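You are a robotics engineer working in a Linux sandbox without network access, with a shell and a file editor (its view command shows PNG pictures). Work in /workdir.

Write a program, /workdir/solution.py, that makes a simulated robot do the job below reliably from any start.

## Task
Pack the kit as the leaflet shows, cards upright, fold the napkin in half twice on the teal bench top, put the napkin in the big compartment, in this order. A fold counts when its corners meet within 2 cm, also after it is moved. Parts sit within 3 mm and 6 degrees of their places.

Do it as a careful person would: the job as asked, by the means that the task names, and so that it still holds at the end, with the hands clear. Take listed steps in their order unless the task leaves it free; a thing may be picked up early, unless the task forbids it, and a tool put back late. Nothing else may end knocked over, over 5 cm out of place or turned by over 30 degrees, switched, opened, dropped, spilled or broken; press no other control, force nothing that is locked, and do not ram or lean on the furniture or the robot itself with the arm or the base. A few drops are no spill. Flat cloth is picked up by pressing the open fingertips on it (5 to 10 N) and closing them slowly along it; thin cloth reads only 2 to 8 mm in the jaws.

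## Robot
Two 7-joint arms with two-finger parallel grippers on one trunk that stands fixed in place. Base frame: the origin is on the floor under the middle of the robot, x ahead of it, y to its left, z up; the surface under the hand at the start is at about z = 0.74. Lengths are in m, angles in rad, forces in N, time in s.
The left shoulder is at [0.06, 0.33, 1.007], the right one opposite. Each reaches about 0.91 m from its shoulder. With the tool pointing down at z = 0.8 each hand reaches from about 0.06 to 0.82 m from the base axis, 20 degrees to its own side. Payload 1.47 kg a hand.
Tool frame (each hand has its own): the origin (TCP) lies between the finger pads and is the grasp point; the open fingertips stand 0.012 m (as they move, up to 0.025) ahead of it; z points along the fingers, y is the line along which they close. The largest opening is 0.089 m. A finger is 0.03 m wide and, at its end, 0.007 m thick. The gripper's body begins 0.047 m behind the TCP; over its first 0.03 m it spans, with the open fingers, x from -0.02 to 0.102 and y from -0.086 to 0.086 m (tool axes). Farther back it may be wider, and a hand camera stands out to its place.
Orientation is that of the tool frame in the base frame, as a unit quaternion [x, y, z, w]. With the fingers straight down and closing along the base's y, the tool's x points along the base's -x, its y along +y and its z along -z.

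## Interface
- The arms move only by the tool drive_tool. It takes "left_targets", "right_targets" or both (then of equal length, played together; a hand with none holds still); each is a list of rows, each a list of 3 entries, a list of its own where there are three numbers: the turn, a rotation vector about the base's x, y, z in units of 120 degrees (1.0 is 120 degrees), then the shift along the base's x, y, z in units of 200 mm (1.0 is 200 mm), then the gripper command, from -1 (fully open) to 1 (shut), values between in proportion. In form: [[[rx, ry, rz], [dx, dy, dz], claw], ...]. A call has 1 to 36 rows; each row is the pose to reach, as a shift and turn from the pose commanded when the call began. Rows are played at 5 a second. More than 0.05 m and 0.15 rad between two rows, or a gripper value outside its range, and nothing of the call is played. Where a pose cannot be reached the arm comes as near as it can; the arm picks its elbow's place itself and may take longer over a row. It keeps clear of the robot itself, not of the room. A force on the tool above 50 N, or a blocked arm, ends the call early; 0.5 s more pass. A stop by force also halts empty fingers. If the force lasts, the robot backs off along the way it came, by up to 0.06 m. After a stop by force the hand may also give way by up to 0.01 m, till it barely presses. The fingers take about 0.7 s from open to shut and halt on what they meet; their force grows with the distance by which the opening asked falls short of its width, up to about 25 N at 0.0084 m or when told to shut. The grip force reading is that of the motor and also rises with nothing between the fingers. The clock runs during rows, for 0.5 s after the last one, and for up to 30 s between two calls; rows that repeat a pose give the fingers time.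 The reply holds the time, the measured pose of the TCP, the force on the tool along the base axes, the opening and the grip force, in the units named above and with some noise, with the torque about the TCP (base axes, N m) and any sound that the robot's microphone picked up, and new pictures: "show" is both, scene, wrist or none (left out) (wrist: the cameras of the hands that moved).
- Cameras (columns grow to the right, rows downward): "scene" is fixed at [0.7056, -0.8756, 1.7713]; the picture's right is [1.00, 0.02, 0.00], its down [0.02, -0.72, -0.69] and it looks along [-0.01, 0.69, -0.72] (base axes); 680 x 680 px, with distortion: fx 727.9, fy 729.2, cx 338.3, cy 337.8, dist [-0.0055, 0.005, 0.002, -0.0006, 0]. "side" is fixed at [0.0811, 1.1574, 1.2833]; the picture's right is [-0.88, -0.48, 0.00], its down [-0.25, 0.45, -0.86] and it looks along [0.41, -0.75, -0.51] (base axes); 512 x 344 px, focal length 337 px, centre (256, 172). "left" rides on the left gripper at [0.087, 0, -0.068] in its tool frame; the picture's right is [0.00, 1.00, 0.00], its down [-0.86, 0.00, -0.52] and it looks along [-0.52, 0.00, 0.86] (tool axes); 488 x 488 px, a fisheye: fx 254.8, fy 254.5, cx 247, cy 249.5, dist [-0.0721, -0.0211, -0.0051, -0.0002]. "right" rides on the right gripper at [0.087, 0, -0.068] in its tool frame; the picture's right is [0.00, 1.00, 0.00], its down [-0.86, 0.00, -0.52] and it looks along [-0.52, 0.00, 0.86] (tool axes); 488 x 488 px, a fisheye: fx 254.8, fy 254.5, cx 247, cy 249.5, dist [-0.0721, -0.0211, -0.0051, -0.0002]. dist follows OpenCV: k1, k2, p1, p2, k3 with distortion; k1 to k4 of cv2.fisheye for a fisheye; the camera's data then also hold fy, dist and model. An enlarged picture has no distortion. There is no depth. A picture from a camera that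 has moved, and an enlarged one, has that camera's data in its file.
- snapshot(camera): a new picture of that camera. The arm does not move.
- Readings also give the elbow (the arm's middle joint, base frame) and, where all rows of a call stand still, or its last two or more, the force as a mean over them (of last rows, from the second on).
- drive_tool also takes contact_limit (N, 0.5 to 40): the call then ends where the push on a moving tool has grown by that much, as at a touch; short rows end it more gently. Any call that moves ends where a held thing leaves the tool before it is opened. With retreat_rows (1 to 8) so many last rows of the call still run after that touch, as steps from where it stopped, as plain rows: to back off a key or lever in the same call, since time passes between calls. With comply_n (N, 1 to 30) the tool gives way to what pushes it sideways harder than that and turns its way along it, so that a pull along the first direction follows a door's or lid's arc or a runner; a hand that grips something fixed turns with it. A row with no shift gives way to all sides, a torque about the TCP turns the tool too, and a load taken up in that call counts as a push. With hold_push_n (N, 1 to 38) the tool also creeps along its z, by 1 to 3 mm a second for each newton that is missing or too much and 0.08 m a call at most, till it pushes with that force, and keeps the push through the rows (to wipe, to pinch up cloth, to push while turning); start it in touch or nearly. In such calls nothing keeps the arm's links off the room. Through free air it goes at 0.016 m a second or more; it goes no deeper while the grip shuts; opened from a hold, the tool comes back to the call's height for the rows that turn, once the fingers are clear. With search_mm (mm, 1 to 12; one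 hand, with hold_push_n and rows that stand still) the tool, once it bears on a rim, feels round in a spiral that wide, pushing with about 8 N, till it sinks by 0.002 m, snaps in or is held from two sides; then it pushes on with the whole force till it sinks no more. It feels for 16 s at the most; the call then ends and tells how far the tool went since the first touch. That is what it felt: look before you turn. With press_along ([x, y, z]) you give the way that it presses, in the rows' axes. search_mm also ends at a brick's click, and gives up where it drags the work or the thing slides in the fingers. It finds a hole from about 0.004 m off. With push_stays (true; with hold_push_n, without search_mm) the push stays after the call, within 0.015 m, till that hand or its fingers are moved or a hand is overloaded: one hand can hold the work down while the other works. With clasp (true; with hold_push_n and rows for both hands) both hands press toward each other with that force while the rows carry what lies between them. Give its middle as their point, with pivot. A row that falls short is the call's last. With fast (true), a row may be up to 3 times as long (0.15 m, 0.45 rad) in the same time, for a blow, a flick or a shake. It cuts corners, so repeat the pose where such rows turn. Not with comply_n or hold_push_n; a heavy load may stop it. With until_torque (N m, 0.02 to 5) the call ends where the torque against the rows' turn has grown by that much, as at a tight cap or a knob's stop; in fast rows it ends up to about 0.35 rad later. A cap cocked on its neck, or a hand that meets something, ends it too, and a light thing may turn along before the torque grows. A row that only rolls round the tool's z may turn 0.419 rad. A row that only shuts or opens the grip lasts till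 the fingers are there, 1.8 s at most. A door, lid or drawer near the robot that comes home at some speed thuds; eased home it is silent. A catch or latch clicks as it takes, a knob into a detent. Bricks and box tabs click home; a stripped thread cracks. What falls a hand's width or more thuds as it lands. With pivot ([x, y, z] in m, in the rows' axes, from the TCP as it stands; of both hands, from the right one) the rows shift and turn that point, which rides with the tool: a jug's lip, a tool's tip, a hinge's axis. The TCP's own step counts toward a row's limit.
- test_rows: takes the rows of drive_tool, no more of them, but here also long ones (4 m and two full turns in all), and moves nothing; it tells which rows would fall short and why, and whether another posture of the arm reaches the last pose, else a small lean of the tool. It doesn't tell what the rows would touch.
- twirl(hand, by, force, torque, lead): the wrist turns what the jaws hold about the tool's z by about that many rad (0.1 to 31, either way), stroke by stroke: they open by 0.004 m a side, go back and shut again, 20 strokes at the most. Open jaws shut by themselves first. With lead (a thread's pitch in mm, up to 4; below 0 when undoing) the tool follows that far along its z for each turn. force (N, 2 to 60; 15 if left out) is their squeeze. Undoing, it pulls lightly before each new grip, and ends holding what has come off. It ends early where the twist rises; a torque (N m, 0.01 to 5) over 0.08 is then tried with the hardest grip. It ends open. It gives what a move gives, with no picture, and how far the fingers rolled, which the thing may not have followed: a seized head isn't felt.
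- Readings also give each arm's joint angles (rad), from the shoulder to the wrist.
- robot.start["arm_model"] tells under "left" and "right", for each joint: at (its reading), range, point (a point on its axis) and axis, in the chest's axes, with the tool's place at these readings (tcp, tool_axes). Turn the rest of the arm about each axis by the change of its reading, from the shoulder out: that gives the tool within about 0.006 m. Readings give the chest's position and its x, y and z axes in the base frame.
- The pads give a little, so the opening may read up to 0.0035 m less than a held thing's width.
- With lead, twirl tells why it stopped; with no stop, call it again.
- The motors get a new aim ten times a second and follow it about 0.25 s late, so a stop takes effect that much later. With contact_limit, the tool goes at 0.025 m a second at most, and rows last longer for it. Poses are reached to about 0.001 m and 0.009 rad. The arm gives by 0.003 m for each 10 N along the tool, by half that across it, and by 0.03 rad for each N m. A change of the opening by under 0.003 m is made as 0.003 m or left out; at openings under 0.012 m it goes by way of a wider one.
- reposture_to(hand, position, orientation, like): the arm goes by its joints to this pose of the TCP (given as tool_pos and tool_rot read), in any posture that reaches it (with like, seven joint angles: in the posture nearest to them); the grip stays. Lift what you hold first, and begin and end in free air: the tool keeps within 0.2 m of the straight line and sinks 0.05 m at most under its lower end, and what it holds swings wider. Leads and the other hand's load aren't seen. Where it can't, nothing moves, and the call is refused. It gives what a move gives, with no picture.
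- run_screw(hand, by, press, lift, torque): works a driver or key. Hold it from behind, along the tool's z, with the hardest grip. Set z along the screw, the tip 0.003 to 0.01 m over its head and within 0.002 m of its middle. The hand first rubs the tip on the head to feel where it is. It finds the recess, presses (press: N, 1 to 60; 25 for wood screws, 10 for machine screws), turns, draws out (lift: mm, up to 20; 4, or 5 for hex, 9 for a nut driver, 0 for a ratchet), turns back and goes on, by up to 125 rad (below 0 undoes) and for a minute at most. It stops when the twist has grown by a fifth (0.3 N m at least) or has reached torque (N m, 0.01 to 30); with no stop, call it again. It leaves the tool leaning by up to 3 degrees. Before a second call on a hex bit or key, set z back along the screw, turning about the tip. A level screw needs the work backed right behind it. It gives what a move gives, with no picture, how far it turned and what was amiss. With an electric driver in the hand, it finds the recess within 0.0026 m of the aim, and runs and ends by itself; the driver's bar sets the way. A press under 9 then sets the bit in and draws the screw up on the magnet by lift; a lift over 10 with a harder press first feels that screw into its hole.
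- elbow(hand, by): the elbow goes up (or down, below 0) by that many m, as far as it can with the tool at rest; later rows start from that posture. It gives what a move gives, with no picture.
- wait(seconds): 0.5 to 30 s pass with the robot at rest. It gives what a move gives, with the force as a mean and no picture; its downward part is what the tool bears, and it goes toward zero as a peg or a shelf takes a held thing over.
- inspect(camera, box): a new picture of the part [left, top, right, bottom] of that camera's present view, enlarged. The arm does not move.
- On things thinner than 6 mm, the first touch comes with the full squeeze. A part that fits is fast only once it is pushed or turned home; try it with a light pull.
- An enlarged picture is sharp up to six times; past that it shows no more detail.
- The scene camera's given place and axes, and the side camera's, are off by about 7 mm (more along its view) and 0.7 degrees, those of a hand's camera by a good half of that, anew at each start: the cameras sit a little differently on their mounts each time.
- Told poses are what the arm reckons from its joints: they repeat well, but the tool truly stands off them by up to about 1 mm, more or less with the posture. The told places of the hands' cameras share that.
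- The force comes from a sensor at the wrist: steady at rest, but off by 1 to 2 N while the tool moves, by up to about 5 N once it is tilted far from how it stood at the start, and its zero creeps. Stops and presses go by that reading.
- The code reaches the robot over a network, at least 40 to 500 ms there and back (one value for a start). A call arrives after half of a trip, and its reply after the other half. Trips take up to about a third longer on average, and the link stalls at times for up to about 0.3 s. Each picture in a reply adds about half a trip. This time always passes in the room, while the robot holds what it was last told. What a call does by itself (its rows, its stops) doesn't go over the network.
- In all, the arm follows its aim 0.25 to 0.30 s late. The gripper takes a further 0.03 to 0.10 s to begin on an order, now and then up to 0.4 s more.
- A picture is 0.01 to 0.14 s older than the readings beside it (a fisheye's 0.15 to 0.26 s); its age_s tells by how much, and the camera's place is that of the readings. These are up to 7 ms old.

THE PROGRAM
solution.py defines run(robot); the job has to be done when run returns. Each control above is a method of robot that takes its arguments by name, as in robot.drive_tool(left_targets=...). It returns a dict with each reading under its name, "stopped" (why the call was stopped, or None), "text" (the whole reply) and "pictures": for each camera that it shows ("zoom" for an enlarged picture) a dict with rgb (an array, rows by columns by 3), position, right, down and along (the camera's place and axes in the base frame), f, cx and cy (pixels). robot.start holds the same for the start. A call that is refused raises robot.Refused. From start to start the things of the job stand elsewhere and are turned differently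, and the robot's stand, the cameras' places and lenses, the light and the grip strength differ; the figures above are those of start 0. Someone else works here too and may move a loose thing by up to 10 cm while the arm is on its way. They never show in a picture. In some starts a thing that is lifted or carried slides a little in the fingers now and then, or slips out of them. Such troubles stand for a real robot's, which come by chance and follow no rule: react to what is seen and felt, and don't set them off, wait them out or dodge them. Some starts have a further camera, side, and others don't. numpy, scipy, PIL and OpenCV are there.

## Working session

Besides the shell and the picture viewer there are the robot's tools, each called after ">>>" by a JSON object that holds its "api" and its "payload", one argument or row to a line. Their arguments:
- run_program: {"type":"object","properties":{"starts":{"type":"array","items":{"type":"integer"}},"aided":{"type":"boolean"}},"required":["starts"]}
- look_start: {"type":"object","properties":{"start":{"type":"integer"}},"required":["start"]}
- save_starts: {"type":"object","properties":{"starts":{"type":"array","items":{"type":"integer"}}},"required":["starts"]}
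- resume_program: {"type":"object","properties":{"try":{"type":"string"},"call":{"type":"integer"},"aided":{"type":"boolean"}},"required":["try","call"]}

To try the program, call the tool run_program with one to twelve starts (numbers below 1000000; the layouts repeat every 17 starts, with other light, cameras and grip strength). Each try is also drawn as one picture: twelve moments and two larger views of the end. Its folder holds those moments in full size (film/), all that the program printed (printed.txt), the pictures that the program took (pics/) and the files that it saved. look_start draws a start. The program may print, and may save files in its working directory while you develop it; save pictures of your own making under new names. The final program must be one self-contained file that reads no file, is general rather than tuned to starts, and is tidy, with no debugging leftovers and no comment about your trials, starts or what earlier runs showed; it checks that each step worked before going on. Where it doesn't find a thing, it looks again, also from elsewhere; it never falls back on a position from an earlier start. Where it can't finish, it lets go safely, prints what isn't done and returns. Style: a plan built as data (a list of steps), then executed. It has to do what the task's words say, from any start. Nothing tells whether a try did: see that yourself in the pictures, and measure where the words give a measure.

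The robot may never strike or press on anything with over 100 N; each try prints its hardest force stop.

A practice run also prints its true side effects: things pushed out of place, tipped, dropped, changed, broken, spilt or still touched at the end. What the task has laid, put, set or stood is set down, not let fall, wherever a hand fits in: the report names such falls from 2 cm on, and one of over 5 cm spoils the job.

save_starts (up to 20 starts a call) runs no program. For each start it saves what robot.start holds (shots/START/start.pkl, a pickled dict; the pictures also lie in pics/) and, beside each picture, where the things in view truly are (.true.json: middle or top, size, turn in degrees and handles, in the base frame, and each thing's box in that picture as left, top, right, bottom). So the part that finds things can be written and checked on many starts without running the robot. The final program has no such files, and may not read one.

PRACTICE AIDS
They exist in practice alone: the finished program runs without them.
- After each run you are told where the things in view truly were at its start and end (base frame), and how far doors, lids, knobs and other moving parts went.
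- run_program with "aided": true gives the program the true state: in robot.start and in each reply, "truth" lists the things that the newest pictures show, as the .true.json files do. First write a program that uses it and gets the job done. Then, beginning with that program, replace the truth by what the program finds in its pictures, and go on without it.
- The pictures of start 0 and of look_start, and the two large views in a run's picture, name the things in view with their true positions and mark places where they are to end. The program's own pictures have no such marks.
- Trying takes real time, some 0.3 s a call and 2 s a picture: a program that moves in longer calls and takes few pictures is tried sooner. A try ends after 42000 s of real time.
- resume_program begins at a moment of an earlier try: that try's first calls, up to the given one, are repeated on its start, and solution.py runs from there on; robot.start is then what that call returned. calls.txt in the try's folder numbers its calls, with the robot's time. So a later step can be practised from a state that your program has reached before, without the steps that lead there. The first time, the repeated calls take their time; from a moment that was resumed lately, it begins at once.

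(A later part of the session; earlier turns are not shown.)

```bash
cd /workdir && ls dev/ && cat dev/p8_fold.py
```

```text
a85.py
a88.py
base.py
blk.py
cal.py
core.py
dbg.py
drop.py
drops.py
drops2.py
drops3.py
dsum.py
e1.py
e10.py
e2.py
e3.py
e4.py
e5.py
e6.py
e7.py
e8.py
e9.py
e_calib.py
ed.py
ex1.py
ex2.py
ex3.py
fast.py
fitgeo.py
fix006.pkl
found101.pkl
full.py
judge.py
k1.py
k2.py
k3.py
leaf.py
lib.py
lint.py
mc_fall.py
mc_flat.py
mc_move.py
mc_shove.py
mc_tick.py
mkfan.py
mkresume.py
mkset.py
nap.py
nap_only.py
nv.py
nx.py
old_ex1.py
old_ex2.py
old_fold.py
old_fold2.py
old_fold3.py
old_fold4.py
old_fold5.py
old_fold6.py
old_fold7.py
old_fold8.py
old_fold9.py
old_stripe.py
p0_base.py
p1_hand.py
p2_edges.py
p3_kit.py
p4_parts.py
p5_plan.py
p6_pack.py
p7_napkin.py
p8_fold.py
p9_job.py
pa.py
pack_only.py
pb.py
pc.py
pd.py
pe.py
pf.py
pg.py
ph.py
pi.py
pj.py
pk.py
pk2.py
plan_t.py
rc.py
rc2.py
rc3.py
rc4.py
rect.py
rect101.py
reg.py
res.py
seek.py
seq.py
set101.pkl
set104.pkl
show.py
showset.py
sits.pkl
sq.py
st2.py
strip.py
t1.py
t123.py
t127.py
tfan.py
tfirst.py
tlost.py
tlost2.py
tone101.py
tplan.py
tpre.py
tseek.py
tsits.py
tsits2.py
x.py


# ---------------------------------------------------------------- handling cloth

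WIDE = 0.087                                 # the opening for gathering the most cloth
LEAD = np.array([-0.0039, -0.0026])          # each hand's offset from the strip's middle, as laying shifts the halves
# The fingertips' way down into the box, along which the hems trail: x, height, and lean in degrees.
LANDING = ((-0.09, 0.128, 0), (-0.09, 0.07, 25), (-0.009, 0.022, 15), (0.018, 0.008, 0))


def stroke(hands, start, end, force, way=0 * UP):
    """Presses the fingertips on the cloth and slowly shuts or opens them; given a way, only that side's finger moves.

    The hands quiver a little, so that no row waits for the fingers and friction does not halt them.
    """
    narrow, wide = sorted((start, end))
    ramp = [*np.linspace(wide, max(wide - 0.016, narrow, 0.0135), 5),
            *np.arange(wide - 0.022, max(narrow, 0.0135), -0.006), narrow]
    widths = [start] * 6 + (ramp if start > end else ramp[::-1]) + [end] * (1 if narrow else 3)
    steps = [upright((width - start) / 2 * way + 0.6 * (fingertip(width) - fingertip(start)) * UP,
                     0.003 * (-1) ** k * (4 < k < len(ramp) + 5)) for k, width in enumerate(widths)]
    paths = {hand: [Pose(hand.pose.p + step.p, step.R @ hand.pose.R) for step in steps] for hand in hands}
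    claws = {hand: [claw_for(width) for width in widths] for hand in hands}
    t0 = hands[0].rig.reading['clock']  # dev
    dev_stopped = hands[0].rig.play(paths, claws, hold_push_n=force, press_along=[0, 0, -1])
    say(" stroke", dev_stopped, [(h.width, float(h.read('finger_force')), float(h.read('contact_force')[2])) for h in hands], round(hands[0].rig.reading['clock'] - t0))


def gather(hands, start, end, force, way=0 * UP):
    """Gathers a pleat in each hand, and eases the hands off the cloth."""
    stroke(hands, start, end, force, way)
    hands[0].rig.move({hand: [hand.pose + 0.007 * UP] for hand in hands}, hold=2)
    say('pinch', [(h.name, h.width, float(h.read('finger_force'))) for h in hands])


def open_toward(rig, way, opening):
    """Opens the hands so that only the finger on this side moves."""
    widths = {hand: np.linspace(max(hand.width, 0.0135), opening, int(opening / 0.008)) for hand in rig.hands}
    rig.play({hand: [hand.pose + (width - hand.width) / 2 * way for width in widths[hand]] for hand in widths},
             {hand: [claw_for(width) for width in widths[hand]] for hand in widths})


def pinch(hands, opening, force):
    """Takes a pleat of one layer in each hand, pressing harder till none comes up empty; gives the force it took."""
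    rig, poses = hands[0].rig, {hand: [hand.pose] for hand in hands}
    for more in (0, 1, 2, 3.5):
        gather(hands, opening, 0, force + more)
        if all(hand.width > 0.001 for hand in hands):
            return force + more
        rig.grip(hands, opening)
        rig.move(poses)
    return None


def pinch_middle(rig, along):
    """Gathers the strip's middle till its bend stands above the pads, which would else squeeze the inner layer out.

    Between the strokes the hands are centred between the corners by sight. Gives the length gathered from each half.
    """
    narrow, openings = 0.016, (WIDE, 0.05, 0.044)
    poses = {hand: hand.pose + -fingertip(WIDE) * UP for hand in rig.hands}
    for first, second in zip(openings, openings[1:]):
        gather(rig.hands, first, narrow, 11)
        rig.grip(rig.hands, second)
        for tries_left in (2, 1, 0):
            rig.move({hand: [hand.pose.at_height(pose.p[2] + 0.03), pose + 0.03 * UP, pose + fingertip(second) * UP]
                      for hand, pose in poses.items()}, hold=3)
            ends = open_corners(rig.left.look())
            shifts = LEAD + [(ends.mean(0) - tip_frame(hand).p) @ unit(ends[0] - ends[1]) for hand in rig.hands]
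            say(' centre', shifts * 1000)
            if not tries_left or abs(shifts).max() < 0.001:
                break
            poses = {hand: poses[hand] + shift * along for hand, shift in zip(rig.hands, shifts.clip(-0.008, 0.008))}
    gather(rig.hands, openings[-1], 0, 11)
    peek(rig, 'pinched', -np.cross(UP, pair_frame(rig).R[:, 0]))
    return sum(opening - narrow for opening in openings) / 2


def let_go(rig, way, opening, wipe):
    """Opens the fingers ahead, wipes the pleat over with the finger behind it, and lifts the hands."""
    steps = [(share * opening, 0.0) for share in (0.35, 0.7, 1, 1)] + [(opening, share) for share in (0.3, 0.6, 1)]
    paths = {hand: [hand.pose + (width / 2 * (way + abs(hand.pose.R[2, 1]) * UP) + share * (wipe * way + 0.008 * UP))
                    for width, share in steps] for hand in rig.hands}
    rig.play(paths, {hand: [claw_for(width) for width, _ in steps] for hand in rig.hands})
    rig.move({hand: [hand.arm.eased(hand.pose + 0.1 * UP)] for hand in rig.hands})


def tip_frame(hand):
    return upright(hand.pose([0, 0, fingertip(hand.width)]), hand.pose.yaw)


def pair_frame(rig):
    """A frame between the fingertips of both hands, with x from the right to the left one."""
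    right, left = tip_frame(rig.right).p, tip_frame(rig.left).p
    return upright((right + left) / 2, bearing(left - right))


def pull_taut(rig):
    """Draws the hands apart till the cloth between them pulls."""
    way = pair_frame(rig).R[:, 0]
    rig.move({hand: [hand.arm.eased(hand.pose + 0.023 * UP)] for hand in rig.hands}, pace=0.02, hold=1)
    for step in [0.012] + [0.002] * 9:
        rig.move({hand: [hand.arm.eased(hand.pose + step * hand.side * way)] for hand in rig.hands}, hold=2)
        pull = -(rig.left.read('contact_force') - rig.right.read('contact_force')) @ way / 2
        if pull > 1.5:
            break
    say('taut', round(norm(rig.left.pose.p - rig.right.pose.p), 4), round(pull, 2))


def carry_cloth(rig, grips, start, frames, pace):
    stopped = rig.carry(grips, between(start, frames, pace))
    if stopped or any(hand.width < 0.001 for hand in grips):
        raise Trouble(f'the napkin cannot be carried: {stopped or "it slipped"}')


def hang_and_lay(rig, drop, end, way, rolls, run_up):
    """Lifts the cloth till it hangs by so much from both hands, and draws it out flat along the way to the end.

    Over the run-up the hands sink but slowly, so that the hems trail. They lean along the way by the rolls:
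    by the first while the cloth hangs, by the second at the end.
    """
    def rolled(frame, angle):
        return Pose(frame.p, turn(angle * np.cross(UP, way)) @ frame.R)

    frame = pair_frame(rig)
    grips = {hand: frame.inv() @ hand.pose for hand in rig.hands}
    low = rolled(end, rolls[0]) + ((drop - 0.01) * (UP - way) - 0.015 * way)
    top = low + (0.045 * UP - run_up * way)
    end = rolled(end, rolls[1]) + 0.007 * np.sin(rolls[1]) * UP
    carry_cloth(rig, grips, frame, [frame.at_height(top.p[2])] + [top] * 6, 0.03)
    peek(rig, 'hang', way)
    carry_cloth(rig, grips, top, [low, end + (0.016 * UP - 0.02 * way), end], 0.02)
    peek(rig, 'laid', way)


# ---------------------------------------------------------------- folding

class Folder:
    """Keeps track of the napkin, folds it beside the box and draws it into the big compartment."""

    def __init__(self, rig, packer):
        self.rig, self.packer = rig, packer
        self.cloth, self.size = None, None
        self.pattern = None                        # the check at the corner that will end on top
        self.hand, self.level = rig.left, 0.0      # the hand that looks at it, and the height of what it lies on

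    @property
    def wall(self):
        """The y of the box's left side at its widest."""
        return self.packer.box([[-0.18, 0.118, 0], [0.18, 0.118, 0]])[:, 1].max()

    def see(self, near, height):
        """Looks down on the napkin, first over the given point and then round it."""
        hand = self.hand
        self.rig.other(hand).park()
        hand.grip(OPEN)
        spots = [near + np.array(shift) for shift in ([0, 0, 0], [0, 0.15, 0], [-0.15, -0.15, 0], [0.1, 0, 0])]
        for _ in range(7):
            spot = np.clip(spots.pop(0), [0.36, -0.3, BENCH], [0.7, 0.65, BENCH])
            hand.go(hand.arm.eased(overhead(spot, 0, height)), hold=3)
            view = hand.look()
            self.cloth = find_cloth(view, self.level + 0.002)
            if self.cloth:
                pixels = view.project(self.cloth.outline)
                hidden = sample(cv2.dilate(gripper_mask(view), np.ones((9, 9))), pixels)
                if view.inside(pixels, 12).all() and not hidden.any():
                    peek(self, 'seen', view)
                    return
                spots.insert(0, self.cloth.frame.p)
                height = min(0.48, height + 0.03)
            if not spots:
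                break
        raise Trouble('the napkin is not to be seen whole')

    def touch_down(self, spots, opening, layers):
        """Brings each hand's open fingertips just over its spot (point, yaw, tilt), unless the napkin has moved."""
        over = (self.level + 0.003 + 0.0015 * layers) * UP
        poses = {hand: tips_at(point + over, yaw, tilt, opening) for hand, (point, yaw, tilt) in spots.items()}
        middle = np.mean([pose.p for pose in poses.values()], 0)
        for hand, pose in poses.items():
            hand.grip(opening)
            apart = (pose.p - middle) * max(0, 0.14 / (norm(pose.p - middle) + 1e-9) - 1)
            hand.go(hand.arm.eased(pose + (0.07 * UP + apart)), hold=2)
        if self.cloth.lies_in(self.hand.look()):
            self.rig.move({hand: [pose + 0.02 * UP, pose] for hand, pose in poses.items()}, pace=0.025)
        say(' arrived', [round(hand.pose.gap(pose)[0] * 1000, 1) for hand, pose in poses.items()])
        if any(hand.pose.gap(pose)[0] > 0.008 for hand, pose in poses.items()):
            self.see(self.cloth.frame.p, 0.4)
            raise Moved('the hands cannot be set on the napkin')

    def slide(self, point, yaw, layers, start, goal):
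        """Presses the left hand's open fingertips on a point of the cloth, and slides it from one frame to another."""
        hand = self.rig.left
        self.touch_down({hand: (point, yaw, 0.0)}, 0.08, layers)
        path = between(hand.pose, [goal @ start.inv() @ hand.pose], 0.02, 0.25)
        hand.play([hand.pose] * 6 + path, hold_push_n=3, press_along=[0, 0, -1])
        hand.move(hand.pose + 0.04 * UP)

    def confirm(self, angle, shares):
        """Makes sure that the napkin's sides along and across the heading are these shares of its full size."""
        excess = self.cloth.sides(angle) - self.size * np.array(shares)[:, None]
        say('excess', excess.ravel() * 1000)
        if abs(excess).max() > 0.04:
            raise Trouble('the napkin does not lie neatly folded')

    def find(self):
        self.see(self.packer.box([0, 0.36, 0]), 0.4)
        self.size, self.pattern = 1.03 * self.cloth.sides(0).mean(), self.cloth.patch(np.pi / 2)[1]

    def side_spots(self):
        right, left = self.cloth.line(np.pi / 2, 0.5, 0.02)
        yaw = bearing(left - right)
        return {self.rig.left: (left, yaw, 0.0), self.rig.right: (right, yaw, rad(4))}

    def spots_across(self, right, left):
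        """Spots for two hands close together, which stand back to back."""
        yaw = bearing(left - right)
        return {self.rig.left: (left, yaw, 0.0), self.rig.right: (right, yaw + np.pi, -rad(2))}

    def draw_near(self):
        """Slides the napkin toward the robot by its near edge, till the right hand reaches the middle of its side."""
        for _ in range(3):
            point, far = self.cloth.line(0, 0.5, 0.03)
            start, goal = upright(point, bearing(far - point)), upright([0.31, self.wall + 0.18, BENCH])
            if self.rig.right.arm.spare(tips_at(*self.side_spots()[self.rig.right], 0)) > 0.012:
                return
            self.slide(point, start.yaw, 1, start, goal)
            self.see(goal([0.13, 0, 0]), 0.4)
        raise Trouble('the napkin cannot be drawn within reach')

    def fold_first(self):
        """Lifts the napkin by the middles of two sides, and lays it down as a strip."""
        self.draw_near()
        rig, half = self.rig, self.cloth.sides(np.pi / 2)[1].mean() / 2
        self.touch_down(self.side_spots(), 0.036, 1)
        if not pinch(rig.hands, 0.036, 7.5):
            raise Trouble('the napkin cannot be pinched')
        pull_taut(rig)
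        corner = self.packer.box([-0.18, 0.118, 0])
        ahead = min(0.43, corner[0] + 0.01) if corner[1] > 0.11 else 0.43      # the right hand stays clear of the box
        strip = upright([ahead, min(self.wall + 0.25, 0.335), BENCH + 0.005], rad(30))
        way = -strip.R[:, 1]
        hang_and_lay(rig, half - 0.014, strip + half / 2 * way, way, (rad(22), rad(10)), 0.05)
        let_go(rig, way, 0.04, 0.025)
        self.see(strip.p, 0.34)
        self.confirm(rad(30), (1, 0.5))

    def fold_second(self):
        """Lifts the strip by its middle, and lays it down as a square."""
        rig, half, along = self.rig, self.cloth.sides(rad(120))[1].mean() / 2, self.cloth.facing(rad(30)).R[:, 0]
        right, left = self.cloth.line(rad(120), 0.5, 0.018)
        self.touch_down(self.spots_across(right + LEAD[1] * along, left + LEAD[0] * along), WIDE, 2)
        gathered = pinch_middle(rig, along)
        crease = upright([0.485 - self.wall / 4, self.wall + 0.115, BENCH + 0.006], np.pi / 2)
        way = -crease.R[:, 1]
        hang_and_lay(rig, half - gathered + 0.008, crease, way, (rad(35), rad(30)), crease.p[0] - 0.315)
        let_go(rig, way, 0.085, 0.04)
        self.see(crease.p, 0.28)

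    def tighten(self, allowed):
        """Draws the top layer's corner out to the others by a small pleat, while it falls short of them."""
        hand = self.rig.left
        for more in (0, 0.004, 0.007):
            frame, (top, hindmost, leftmost) = self.cloth.facing(0), self.cloth.fan(self.pattern)
            short, aside = top[0] - hindmost[0], leftmost[1] - top[1]
            say('short', short * 1000)
            say('aside', aside * 1000)
            if short < allowed + more:
                break
            self.touch_down({hand: (frame(top + [0.04, -0.02, 0]), frame.yaw + np.pi / 2, 0.0)}, 0.026, 3)
            force = pinch([hand], 0.026, 4.5)
            if force:
                way = frame.R @ [-1, np.clip(aside / short - 0.6, -0.5, 0.1), 0]
                single_layer = hand.width < 0.0038
                pulled = hand.pose + single_layer * min(0.8 * short, 0.012) * way
                hand.move(hand.pose + 0.004 * UP, pulled + 0.004 * UP, pulled + -0.004 * UP, pace=0.005)
                stroke([hand], 0, 0.026, force)
            hand.move(hand.pose + 0.04 * UP)
            self.see(self.cloth.frame.p, 0.28)

    def stow(self):
        """Lifts the napkin by a tall pleat, stands that in the box, and spreads it."""
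        self.confirm(0, (0.5, 0.5))
        rig, box = self.rig, self.packer.box
        shares = 1 - (0.04 + WIDE / 2) / self.cloth.sides(np.pi / 2)[1, ::-1, None]
        self.touch_down(self.spots_across(*self.cloth.line(np.pi / 2, shares, 0.02)), WIDE, 4)
        way = -pair_frame(rig).R[:, 1]
        poses = {hand: hand.pose + ((0.078 - WIDE) / 2 * way + (fingertip(0.078) - fingertip(WIDE)) * UP)
                 for hand in rig.hands}
        gather(rig.hands, WIDE, 0.018, 12, way)
        peek(rig, 'gathered', way)
        rig.move({hand: [hand.pose + 0.015 * UP] for hand in poses})
        open_toward(rig, way, 0.078)
        rig.move({hand: [pose + 0.015 * UP, pose] for hand, pose in poses.items()})
        gather(rig.hands, 0.078, 0, 7, way)
        peek(rig, 'pinched', way)
        frame = pair_frame(rig)
        landing = [box @ Pose([x, 0, FLOOR + z], turn([0, rad(lean), 0]) @ turn([0, 0, np.pi / 2]))
                   for x, z, lean in LANDING]
        grips = {hand: frame.inv() @ hand.pose for hand in rig.hands}
        carry_cloth(rig, grips, frame, [frame.at_height(landing[0].p[2]), *landing], 0.018)
        peek(rig, 'leg', box.R[:, 0])
        open_toward(rig, -box.R[:, 0], 0.018)
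        stroke(rig.hands, 0.018, 0.085, 3, -box.R[:, 0])
        peek(rig, 'spread', box.R[:, 0])
        self.level = FLOOR

    def smooth(self):
        """Draws the napkin out flat in the box by its hems."""
        rig, box, back = self.rig, self.packer.box, -self.packer.box.R[:, 0]
        poses = {hand: hand.pose + (0.05 * back + (0.006 + fingertip(0) - fingertip(0.085)) * UP) for hand in rig.hands}
        rig.move({hand: [hand.pose + 0.045 * UP, pose + 0.03 * UP] for hand, pose in poses.items()}, pace=0.02)
        rig.grip(rig.hands, 0.0135)
        rig.move({hand: [pose] for hand, pose in poses.items()}, pace=0.02)
        paths = {hand: [pose] * 6 + between(pose, [pose + 0.038 * back], 0.008) for hand, pose in poses.items()}
        rig.play(paths, {}, hold_push_n=3, press_along=[0, 0, -1])
        peek(rig, 'drawn', box.R[:, 0])
        rig.move({hand: [hand.arm.eased(hand.pose + 0.1 * UP)] for hand in rig.hands})
        self.see(box(BAY), 0.28)

    def confirm_stowed(self):
        box = self.packer.box
        peek(self, 'stowed', self.hand.look())
        say('sides', self.cloth.sides(box.yaw).ravel() * 1000)
        reach = abs(box.inv()(self.cloth.outline) - BAY)[:, :2].max()
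        if reach > 0.115 or self.cloth.sides(box.yaw).min() < 0.3 * self.size:
            raise Trouble('the napkin does not lie flat in the big compartment')
        fan = self.cloth.fan(self.pattern)
        say('fan', norm(fan - fan[:, None], axis=-1).max() * 1000)
        if norm(fan - fan[:, None], axis=-1).max() > 0.022:
            raise Trouble('the corners of the napkin do not meet')
```

```bash
cd /workdir && cat dev/p7_napkin.py
```

```text
# ---------------------------------------------------------------- the napkin

CHECK = 0.023                                # from one red stripe to the next


def farthest(points, way, count=2):
    """The mean of the few points that lie farthest along the way."""
    return points[np.argsort(points @ way)[-count:]].mean(0)


class Cloth:
    """The napkin's outline, the height that it lies at over the bench, and the picture that shows it."""

    def __init__(self, outline, height, view):
        self.outline, self.height, self.view = outline, height, view
        middle, _, angle = cv2.minAreaRect((outline[:, :2] / MM).astype(np.float32))
        self.frame = upright([middle[0] * MM, middle[1] * MM, BENCH], rad(angle))

    def facing(self, angle):
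        """Its frame, with x along the side nearest to this heading."""
        return upright(self.frame.p, angle + wrap(self.frame.yaw - angle, np.pi / 2))

    def corners(self, angle):
        """Its corners in that frame's order: back right, front right, front left, back left."""
        axes = self.facing(angle).R
        return np.array([farthest(self.outline, axes @ [x, y, 0]) for x, y in ((-1, -1), (1, -1), (1, 1), (-1, 1))])

    def sides(self, angle):
        """The lengths of its two sides along the heading, and of the two across it."""
        points = self.corners(angle)
        return norm(points - np.roll(points, -1, 0), axis=1)[[0, 2, 1, 3]].reshape(2, 2)

    def line(self, angle, share, inset):
        """Two points inset from its edges on a line along the heading, at this share of its width from the right."""
        points = self.corners(angle)
        back, front = points[:2] + share * (points[:1:-1] - points[:2])
        frame = upright((back + front) / 2, bearing(front - back))
        x, y, _ = frame.inv()(self.outline).T
        near = (abs(y) < 0.015) & (abs(x) > 0.35 * norm(front - back))
        ends = [np.median(x[near & (x * side > 0)]) if (near & (x * side > 0)).any()
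                else side * norm(front - back) / 2 for side in (-1, 1)]
        return frame([[ends[0] + inset, 0, 0], [ends[1] - inset, 0, 0]])

    def patch(self, angle, twist=0.0, margin=0):
        """Points a millimetre apart at its back left corner, and how red each is."""
        x, y = np.meshgrid(np.arange(1 - margin, 26 + 2 * margin) * MM, np.arange(1 - margin, 38 + 2 * margin) * -MM)
        frame = upright(self.corners(angle)[3] + self.height * UP, self.facing(angle).yaw + twist)
        points = frame(np.dstack([x, y, 0 * x]))
        return points, sample(tones(self.view), self.view.project(points))[..., 0]

    def fan(self, pattern):
        """Of the folded napkin's loose corners, in its frame: the top one, the hindmost and the leftmost.

        The top one is at the outermost place where the check looks like the pattern, a patch of the open napkin.
        """
        frame, matches = self.facing(0).inv(), []
        for twist in rad(np.arange(-15, 16, 5)):
            points, redness = self.patch(0, twist, 22)
            scores = cv2.matchTemplate(redness, pattern, cv2.TM_CCOEFF_NORMED)
            places = frame(points[:len(scores), :len(scores)]).reshape(-1, 3) * [1, 1, 0]
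            scores = scores.ravel() + 0.09 * places @ [-1, 1, 0] / CHECK
            matches.append((scores.max(), *places[scores.argmax()]))
        outline = frame(self.outline)
        return np.array([max(matches)[1:], farthest(outline, [-1, 0.45, 0]), farthest(outline, [-0.45, 1, 0])])

    def lies_in(self, view):
        """Tells if the picture has no bench top inside this outline and no red check just outside it."""
        chart = Chart([view], self.frame.p - 0.26, self.frame.p + 0.26)
        (tone, seen), = chart.seen(self.height)
        cells = ((self.outline - chart.grid[0, 0])[:, 1::-1] / chart.cell).round().astype(np.int32)
        inside = cv2.fillPoly(np.zeros(seen.shape, np.uint8), [cells], 1)
        seen = seen & (norm(chart.grid - view.eye.p, axis=-1) < 0.35)
        bare = seen & (cv2.erode(inside, np.ones((5, 5))) > 0) & (abs(tone[..., :2]).max(-1) < 0.08)
        outside = cv2.dilate(inside, np.ones((7, 7))) < cv2.dilate(inside, np.ones((15, 15)))
        red = seen & outside & (tone[..., 0] > 0.7)
        say(' lies', int(bare.sum()), int(red.sum()))
        return bare.sum() + 4 * red.sum() < 60


def find_cloth(view, height=0.002):
    """The outline of the red and white check in one picture, or None."""
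    def disc(cells):
        return cv2.getStructuringElement(cv2.MORPH_ELLIPSE, (cells, cells))

    chart = Chart([view], view.eye.p - 0.5, view.eye.p + 0.5, 0.0015)
    (tone, seen), = chart.seen(height)
    plain = seen & (tone[..., 1] > -0.13)
    red = cv2.morphologyEx((plain & (tone[..., 0] > 0.6)).astype(np.uint8), cv2.MORPH_OPEN, disc(3))
    check = cv2.morphologyEx(cv2.morphologyEx(red, cv2.MORPH_CLOSE, disc(25)), cv2.MORPH_OPEN, disc(25))
    if not check.any():
        return None
    white = np.percentile(tone[..., 0][check > 0], 10)
    near = cv2.dilate(check, disc(45)) & cv2.dilate(red, disc(33))
    cloth = near & (plain & (tone[..., 0] > 0.6 * white)).astype(np.uint8)
    cloth = cv2.morphologyEx(cv2.morphologyEx(cloth, cv2.MORPH_CLOSE, disc(3)), cv2.MORPH_OPEN, np.ones((3, 3)))
    cells = max(cv2.findContours(cloth, cv2.RETR_EXTERNAL, cv2.CHAIN_APPROX_NONE)[0], key=cv2.contourArea)
    if cv2.contourArea(cells) * chart.cell ** 2 < 0.008:
        return None
    return Cloth(chart.grid[cells[:, 0, 1], cells[:, 0, 0]], height + 0.001, view)


def open_corners(view):
    """The strip's two corners beyond the fingers that stand on its middle, the right one first."""
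    def cleaned(mask, cells):
        return cv2.morphologyEx(mask.astype(np.uint8), cv2.MORPH_OPEN, np.ones((cells, cells)))

    x, y = np.meshgrid(np.arange(-0.02, 0.065, 0.0005), np.arange(-0.155, 0.155, 0.0005))
    frame = upright(view.tcp.p, view.tcp.yaw).at_height(BENCH + 0.002)
    points = frame(np.dstack([x, y, 0 * x]))
    tone = sample(tones(view), view.project(points))
    redness, ends = tone[..., 0] * (tone[..., 1] > -0.15), []
    near = cv2.dilate(cleaned(redness > 0.6, 7), np.ones((53, 53))) > 0
    for side in (-1, 1):
        half = side * y > 0.05
        cloth = cleaned(half & near & (redness > 0.225 + np.median(redness[half & ~near]) / 2), 5) > 0
        if not cloth.any():
            raise Trouble('the corners of the napkin are not to be seen')
        ends.append(farthest(points[cloth], frame.R @ [1, side, 0], 6))
    return np.array(ends)
```

```bash
cd /workdir && cat dev/p9_job.py && cat dev/ex2.py && cat dev/ex3.py
```

```text
# ---------------------------------------------------------------- the job

def make_plan(rig, packer, folder):
    """The steps of the job: (what it is, action, its arguments)."""
    return [
        ('raise the arms', rig.wake, ()),
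        *[(f'calibrate the {name} camera', packer.calibrate, (name,)) for name in HANDS],
        ('find the parts', packer.survey, ()),
        *[(f'pack the {name}', packer.pack, (name,)) for name in packer.parts],
        ('find the napkin', folder.find, ()),
        ('fold the napkin once', folder.fold_first, ()),
        ('fold the napkin again', folder.fold_second, ()),
        ('tighten the second fold', folder.tighten, (0.009,)),
        ('find the box again', packer.seek_box, (rig.left,)),
        ('put the napkin in the big compartment', folder.stow, ()),
        ('smooth it there', folder.smooth, ()),
        ('tighten its fold there', folder.tighten, (0.011,)),
        ('see that it lies folded in the compartment', folder.confirm_stowed, ()),
        ('take the hands away', rig.withdraw, ()),
    ]


def carry_out(action, arguments):
    """Does one step, and begins it anew if what it needs has been moved."""
    for _ in range(3):
        try:
            return action(*arguments)
        except Moved:
            continue
    return action(*arguments)


def run(robot):
    rig = Rig(robot)
    packer = Packer(rig)
    plan = make_plan(rig, packer, Folder(rig, packer))
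    for number, (_, action, arguments) in enumerate(plan):
        try:
            carry_out(action, arguments)
        except (Trouble, robot.Refused) as trouble:
            print(f'Stopped: {trouble}. Not done: ' + '; '.join(name for name, _, _ in plan[number:-1]) + '.')
            rig.withdraw()
            return
    print('The kit is packed, and the napkin lies folded in the big compartment.')

def worm(folder, size, case=1, overlap=0.02, back=0.04, opening=0.04, narrow=0.016, force=6, tilt=6):
    rig = folder.rig; hand = rig.left; f = folder.cloth.facing(0); t = f.inv()(C(rig)) * [1, 1, 0]; shift = f.R @ size
    if case == 1: point, yaw = f(t[1] + [back, 0.015 - overlap, 0]), f.yaw + np.pi / 2
    else: point, yaw, tilt = f(t[1] + [overlap - 0.015, -back, 0]), f.yaw, -tilt
    pose = tips_at(point + (folder.level + 0.006) * UP, yaw, rad(tilt), opening)
    hand.grip(opening); hand.go(pose + 0.06 * UP); hand.move(pose, pace=0.02)
    n = int((opening - narrow) / 0.0039); ramp = np.linspace(opening, narrow, n + 1)
    widths = [opening] * 6 + list(ramp[1:]) + [narrow] + list(ramp[-2::-1]) + [opening] * 2
    shares = [0] * 6 + list(np.arange(1, n + 1) / n / 2) + [0.5] + list(0.5 + np.arange(1, n + 1) / n / 2) + [1, 1]
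    hand.play([Pose(pose.p + s * shift + 0.6 * (fingertip(w) - fingertip(opening)) * UP, turn([0, 0, 0.003 * (-1) ** k * (k > 4)]) @ pose.R) for k, (w, s) in enumerate(zip(widths, shares))], [claw_for(w) for w in widths], hold_push_n=force, press_along=[0, 0, -1])
    hand.move(hand.pose + 0.04 * UP)
    folder.see(folder.cloth.frame.p, 0.28)
    u = f.inv()(C(rig)); I = lambda v: str((np.array(v) * 1000).round().astype(int).tolist()).replace(' ', '')
    say('W', case, f'o{overlap * 1000:.0f} f{force} t{abs(tilt)} w{opening * 1000:.0f}', 'from', I((t - t[1])[[2, 3, 0], :2].T), 'by', I(size[:2]), 'moved', I((u - t)[[1, 2, 3, 0], :2].T), 'MAX', I(norm(u - u[:, None], axis=-1).max()))
    TAG[0] = 'z'; hand.look(folder.cloth.outline, pad=12); TAG[0] = ''
def tighten(self, allowed):
    rng = self.rng; TAG[0] = 'z'; self.hand.look(self.cloth.outline, pad=12); TAG[0] = ''
    for k in range(9 if self.level else 2):
        t = self.cloth.facing(0).inv()(C(self.rig)) * [1, 1, 0]; need = (t[0] + t[3]) / 2 - (2 * t[1] + t[2]) / 3
        size = (1.6 * need).clip(-0.012, 0.012)
        if norm(t - t[:, None], axis=-1).max() < 0.008: size = np.array([0.012, 0.012, 0]) * rng.choice([-1, 1])
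        kind = [dict(), dict(), dict(tilt=0, overlap=0.03, force=6), dict(force=9), dict(force=4), dict(opening=0.052, back=0.046)][rng.integers(6)]
        if abs(need[1]) > 0.008 and rng.random() < 0.4 and (not self.level or self.packer.box.inv()(C(self.rig))[1, 0] > -0.143): kind['case'] = 2
        worm(self, size, **kind)
Folder.tighten = tighten
_find = Folder.find
def find(self):
    self.rng = np.random.default_rng(int(self.rig.robot.start['left_tool_pos'][0] * 1e4)); bias = self.rng.choice([-0.003, -0.002, 0.0025]); LEAD[0] += bias; say('BIAS', bias * 1000); _find(self)
Folder.find = find

I = lambda v: str((np.array(v) * 1000).round().astype(int).tolist()).replace(' ', '')
def nip(folder, f, t, overlap=0.005, a=0.025, force=5, tilt=12):
    hand = folder.rig.left; h, l = t[np.argmin(t @ [1, 1, 0])], t[np.argmax(t @ [1, 1, 0])]; span = (l - h) @ [1, 1, 0] / 2
    B = f(l + [a, -overlap - span * a / 0.3, 0]); A = f(h + [overlap + span * a / 0.3, -a, 0])
    width = norm(B - A) - 0.007; yaw = bearing(B - A) - np.pi / 2
    pose = tips_at((A + B) / 2 + (folder.level + 0.005) * UP - 0.015 * np.cos(rad(tilt)) * heading(yaw), yaw, -rad(tilt), width)
    hand.grip(width); hand.go(pose + 0.04 * UP); hand.move(pose, pace=0.02)
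    stroke([hand], width, 0.016, force)
def lug(folder, f, t, size, opening, overlap, force=6, tilt=6, case=1):
    hand = folder.rig.left; shift = f.R @ size; back = 0.016 + opening / 2; corner = np.array([max(t[1:3, 0]), max(t[1:3, 1]), 0])
    if case == 1: point, yaw = f(corner + [back, 0.015 - overlap, 0]), f.yaw + np.pi / 2
    else: point, yaw, tilt = f(corner + [0.02, -0.008 - opening / 2, 0]), f.yaw, 0
    pose = tips_at(point + (folder.level + 0.006) * UP, yaw, rad(tilt), opening)
    hand.grip(opening); hand.go(pose + 0.04 * UP); hand.move(pose, pace=0.02)
    gather([hand], opening, 0, force); low = hand.pose; width = hand.width
    hand.move(low + 0.003 * UP, low + (0.003 * UP + shift), low + (shift - 0.003 * UP), pace=0.006)
    stroke([hand], 0, opening, force)
    return width
def tighten(self, allowed):
    first = self.rng.integers(5)
    for k in range(7):
        TAG[0] = 'z'; self.hand.look(self.cloth.outline, pad=12); TAG[0] = ''
        f = self.cloth.facing(0); t = f.inv()(C(self.rig)) * [1, 1, 0]; low = (t[0] + t[3]) / 2; size = (low - t[2]).clip(-0.014, 0.014); kind = (first + k) % 5; w = 0
        if norm(size) < 0.007: size = np.array([0.012, 0.012, 0]) * self.rng.choice([-1, 1]); kind = kind or 1
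        if kind == 0: nip(self, f, t)
        else: w = lug(self, f, t, size, *[None, (0.04, 0.018), (0.056, 0.018), (0.026, 0.018), (0.03, 0, 6, 0, 2)][kind])
        self.rig.left.move(self.rig.left.pose + 0.04 * UP); self.see(self.cloth.frame.p, 0.28)
        u = f.inv()(C(self.rig)); now = (u[0] + u[3]) / 2
        say('W', ['nip', 'w40', 'w56', 'w26', 'y30'][kind], I(w), 'L1L2', I((t - low)[1:3, :2]), 'by', I(size[:2]), 'moved', I((u - now - t + low)[1:3, :2]), 'all', I((now - low)[:2]), 'MAX', I(norm(u - u[:, None], axis=-1).max()))
    raise Trouble('done')
Folder.tighten = tighten
_find = Folder.find
def find(self):
    self.rng = np.random.default_rng(int(self.rig.robot.start['left_tool_pos'][0] * 1e4)); bias = self.rng.choice([-0.005, -0.004, 0.006]); LEAD[0] += bias; say('BIAS', bias * 1000); _find(self)
Folder.find = find
_pm = pinch_middle
def pinch_middle(rig, along):
    out = _pm(rig, along); rig.move({h: [h.pose + 0.015 * UP] for h in rig.hands}, hold=2); ends = open_corners(rig.left.look())
    say('BIAS after', np.array([(ends.mean(0) - tip_frame(hand).p) @ unit(ends[0] - ends[1]) for hand in rig.hands]) * 1000); return out
```

```bash
cd /workdir && cat dev/full.py dev/nap_only.py dev/fast.py dev/sq.py dev/st2.py dev/tfan.py dev/mkfan.py; cat b.sh f.sh r.sh; wc dev/dbg.py dev/pk.py
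```

```text
def C(rig): return np.array(things(rig.reading)['napkin']['own_corners'])
def has(rig): return 'truth' in rig.reading and 'napkin' in things(rig.reading)
def rectify(v, f, w, h, cell=0.0005, z=0.002):
    xs = np.arange(-w / 2, w / 2, cell); ys = np.arange(h / 2, -h / 2, -cell)
    return sample(v.rgb, v.project(f(np.stack([*np.meshgrid(xs, ys), np.full((len(ys), len(xs)), z)], -1))))
def state(rig, tag, along, across=None):
    if not has(rig): return
    c = C(rig); across = -np.cross(UP, along) if across is None else across; ints = lambda v: str((np.array(v) * 1000).round().astype(int).tolist()).replace(' ', '')
    pairs = [norm(c[i] - c[j]) for i in range(4) for j in range(i)]
    if min(pairs) > 0.2: return say(tag, 'open', ints(c[:, :2]))
    if max(pairs) > 0.2:
        a = unit((c[0] + c[3] - c[1] - c[2]) * [1, 1, 0]); b = -UP if tag == 'hang' else np.cross(UP, a)
        return say(tag, 'STRIP lower-top A', ints([(c[3] - c[0]) @ a, (c[3] - c[0]) @ b]), 'B', ints([(c[2] - c[1]) @ a, (c[2] - c[1]) @ b]))
    d = (c - c[1])[[2, 3, 0]]
    say(tag, 'SQUARE along', ints(d @ along), 'across', ints(d @ across), 'MAX', round(max(pairs) * 1000), things(rig.reading)['napkin']['lies_open'], round(rig.reading['clock']))
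def peek(who, tag, what):
    if isinstance(who, Rig):
        if tag in SHOTS:
            h = min(who.hands, key=lambda h: h.pose.p[2] - 0.02 * h.side); TAG[0] = 'p'; h.look(h.pose(corners([0.01, -0.045, -0.01], [0.025, 0.045, 0.045])), pad=5); TAG[0] = ''
        if tag == 'hang' and has(who):
            d = (C(who) - pair_frame(who).p)[[1, 2, 3, 0]] * 1000; say('HANG fwd', (d @ what).round(), 'len', -d[:, 2].round(), 'z', round((pair_frame(who).p[2] - BENCH) * 1000))
        return state(who, tag, -UP if tag == 'hang' else -what, np.cross(UP, what))
    if tag == 'stowed':
        LOG.append(dict(rgb=rectify(what, who.packer.box @ Pose(BAY), 0.24, 0.24), tag='rect')); return state(who.rig, tag, -who.packer.box.R[:, 0])
    f = who.cloth.facing(rad(25)); big = who.cloth.sides(0).max() > 0.2
    LOG.append(dict(rgb=rectify(what, f, 0.38 if big else 0.22, 0.38 if who.cloth.sides(0).min() > 0.2 else 0.22), tag='rect'))
    x = f.R[:, 0]
    if has(who.rig) and not big:
        d = C(who.rig).mean(0) - f.p; x = max([-f.R[:, 0], f.R[:, 1]], key=lambda a: d @ a - np.cross(UP, a) @ d)
    state(who.rig, tag, x)
def aftermath(rig):
    rig.note(rig.robot.wait(seconds=2))
    r = rig.note(rig.robot.snapshot(camera='scene')); LOG.append(dict(rgb=r['pictures']['scene']['rgb'], tag='scene'))
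SKIP = ()
def run(robot):
    rig = Rig(robot); packer = Packer(rig); folder = Folder(rig, packer); failed = False
    try:
        for name, action, arguments in make_plan(rig, packer, folder):
            if name.startswith(SKIP) or failed and name.startswith('pack'): continue
            say('==', name, round(rig.reading['clock']))
            try: carry_out(action, arguments)
            except (Trouble, robot.Refused) as e:
                print('TROUBLE', name, e); say('TROUBLE', e); aftermath(rig); rig.withdraw(); failed = True
                if not name.startswith('pack'): break
            if name.startswith('calibrate'): say('fix', str([(h.fix * 1000).round(3).tolist() for h in rig.hands]), str(packer.box.p.round(4).tolist()), str(round(packer.box.yaw, 4)))
        pass
    finally: dump()

SHOTS = ('tipped', 'pinched', 'ironed', 'landed')
CAMS = {}
def zoom(rig, point, half=0.16, cam='scene', tag='z'):
    d = rig.robot.snapshot(camera=cam)['pictures'][cam] if cam not in CAMS else CAMS[cam]; CAMS[cam] = d
    v = View(d); px = v.project(np.array(point)); h = half * v.f[0] / norm(np.array(point) - v.eye.p)
    b = np.clip([px - h, px + h], 0, np.array(d['rgb'].shape[1::-1])).ravel().astype(int).tolist()
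    try: r = rig.robot.inspect(camera=cam, box=b); LOG.append(dict(rgb=r['pictures']['zoom']['rgb'], tag=tag))
    except rig.robot.Refused: pass
SKIP = ('pack', 'find the parts')
SHOTS = ('gathered', 'pinched', 'leg', 'spread', 'drawn')
SHOTS = ()
import sys, glob, re
for d in sorted(glob.glob(f'runs/{sys.argv[1]}_start*'), key=lambda s: int(s.split('start')[1])):
    L = [l[4:].strip() for l in open(d + '/said.txt')]
    o = []
    for l in L:
        if l.startswith('seen STRIP'): o.append(l[21:].replace(' ', ''))
        if l.startswith('final'): o.append('F' + l[6:])
        if l.startswith('short'): o.append('s' + str(round(float(l[6:]))))
        if l.startswith('drift'): o.append('d' + l[6:])
        if l.startswith('stroke'):
            w = re.findall(r'\(([\d.e-]+), ([\d.]+),', l); t = int(l.split()[-1])
            if float(w[0][0]) < 0.0135: o.append('/'.join(str(round(float(a) * 1000)) + ('w' if float(a) < 0.012 and float(b) < 12 else '') for a, b in w) + (f'({t}s)' if t > 9 else ''))
        if l.startswith(('seen SQ', 'stowed')):
            x = ' '.join(l.split()[3:9:2] + l.split()[8:9])
            if l.startswith('stowed'): continue
            o.append(x)
        if l.startswith('== put'): o.append('put')
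        if l.startswith('TROUBLE'): o.append(l)
    print(d.split('start')[1], ' '.join(o))
import sys, glob, re, numpy as np
R = []
for d in sorted(sum([glob.glob(f'/workdir/runs/{r}_start*') for r in sys.argv[1:]], [])):
    L = [l[4:].strip() for l in open(d + '/said.txt')]; o = {}; stage = ''
    for l in L:
        if l.startswith('== put'): stage = 'S'
        m = re.match(r'(\w+) SQUARE along (\S+) across (\S+)', l)
        if m:
            v = np.array([[0] + eval(m[2]), [0] + eval(m[3])])
            if stage + m[1] not in o: o[stage + m[1]] = v
            if not stage and m[1] == 'seen': o['last'] = v
    try: R.append([o[k] for k in ('pinched', 'hang', 'laid', 'seen', 'last', 'Sgathered', 'Spinched', 'Sleg', 'Sspread', 'Sdrawn', 'Sseen')])
    except KeyError as e: print(d, e)
R = np.array(R, float); np.set_printoptions(precision=2, suppress=True, linewidth=200); print(R.shape)
H = R[..., 2] - R[..., 1]
print('half offset corr along\n', np.corrcoef(H[:, :4, 0].T)[3], H[:, :4, 0].mean(0), H[:, :4, 0].std(0))
print('across\n', np.corrcoef(H[:, :4, 1].T)[3], H[:, :4, 1].mean(0), H[:, :4, 1].std(0))
names = 'pinched hang laid seen last gathered pinched leg spread drawn seen'.split()
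D = np.diff(np.diff(R, axis=-1), axis=1)
for k in range(1, 10): print(f'->{names[k + 1]:9s} along mean', D[:, k, 0].mean(0), 'sd', D[:, k, 0].std(0), ' across mean', D[:, k, 1].mean(0), 'sd', D[:, k, 1].std(0))
import sys, glob, pickle, numpy as np
src = ''.join(open(f).read() for f in sorted(glob.glob('/workdir/dev/p[0-9]_*.py'))); say = lambda *a: None; exec(src)
def mk(e):
    v = View.__new__(View); v.rgb = e['rgb']; v.told = Pose(*e['told']); v.eye = v.told.nudged(e['fix']); v.f, v.c, v.model, v.k = e['f'], e['c'], e['model'], e['k']
    v.tcp = Pose(*e['tcp']); v.width = e['width']; v.wide = v; return v
I = lambda v: str((np.array(v) * 1000).round().astype(int).tolist()).replace(' ', '')
if __name__ == '__main__':
    E = []
    for first, e in pickle.load(open('/tmp/fan.pkl', 'rb')):
        pat = find_cloth(mk(first)).patch(np.pi / 2)[1]; c = e['corners']; level = FLOOR * (c[:, 2].min() > BENCH + 0.004)
        cl = find_cloth(mk(e), level + 0.002); fan = cl.fan(pat)[:, :2]; t = cl.facing(0).inv()(c)[:, :2]
        true = np.array([t[1], t[np.argmax(t @ [-1, .45])], t[np.argmax(t @ [-.45, 1])]]); err = fan - true
        a, b = norm(fan - fan[:, None], axis=-1).max(), norm(c - c[:, None], axis=-1).max(); E.append([level > 0, *err.ravel() * 1000, (a - b) * 1000])
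        if abs(a - b) > 0.005 or abs(err).max() > 0.007: print(e['run'], e['n'], int(level > 0), 'err', I(err), 'size', I([a, b]))
    E = np.array(E); np.set_printoptions(precision=1, suppress=True)
    for l in (0, 1): print(l, (E[:, 0] == l).sum(), np.median(E[E[:, 0] == l], 0)[1:], E[E[:, 0] == l].std(0)[1:])
# collects the overhead views of the folded napkin with the true corners -> /tmp/fan.pkl
import sys, glob, pickle, numpy as np
out = []
for d in sorted(sum([glob.glob(f'/workdir/runs/{r}_start*') for r in sys.argv[1:]], [])):
    L = sum([pickle.load(open(f, 'rb')) for f in sorted(glob.glob(d + '/log*.pkl'))], []); first = None
    for k, e in enumerate(L):
        if e['tag'] != 'see' or not e.get('truth'): continue
        T = {t['name']: t for t in (e['truth']['things'] if isinstance(e['truth'], dict) else e['truth'])}
        if 'napkin' not in T: continue
        c = np.array(T['napkin']['own_corners']); D = np.linalg.norm(c - c[:, None], axis=-1)
        e = dict(e, truth=None, corners=c, run=d.split('/')[-1], n=k)
        if np.sort(D.ravel())[4] > 0.2 and first is None: first = e
        if D.max() < 0.06: out.append((first, e))
pickle.dump(out, open('/tmp/fan.pkl', 'wb')); print(len(out))
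#!/bin/bash
# dev build: parts + debug hooks + experiment files
cd /workdir; cat dev/p[0-9]_*.py dev/dbg.py "$@" > solution.py; python3 -m py_compile solution.py
python3 dev/lint.py solution.py
#!/bin/bash
# final build
cd /workdir; python3 dev/strip.py; python3 -m py_compile solution.py; python3 dev/lint.py solution.py all
#!/bin/bash
# resume build: parameters as arguments (python lines)
cd /workdir; printf '%s\n' "" "$@" > dev/x.py; ./b.sh dev/pk.py dev/full.py dev/res.py dev/ex1.py dev/x.py
  18   84  841 dev/dbg.py
  33  241 2297 dev/pk.py
  51  325 3138 total
```

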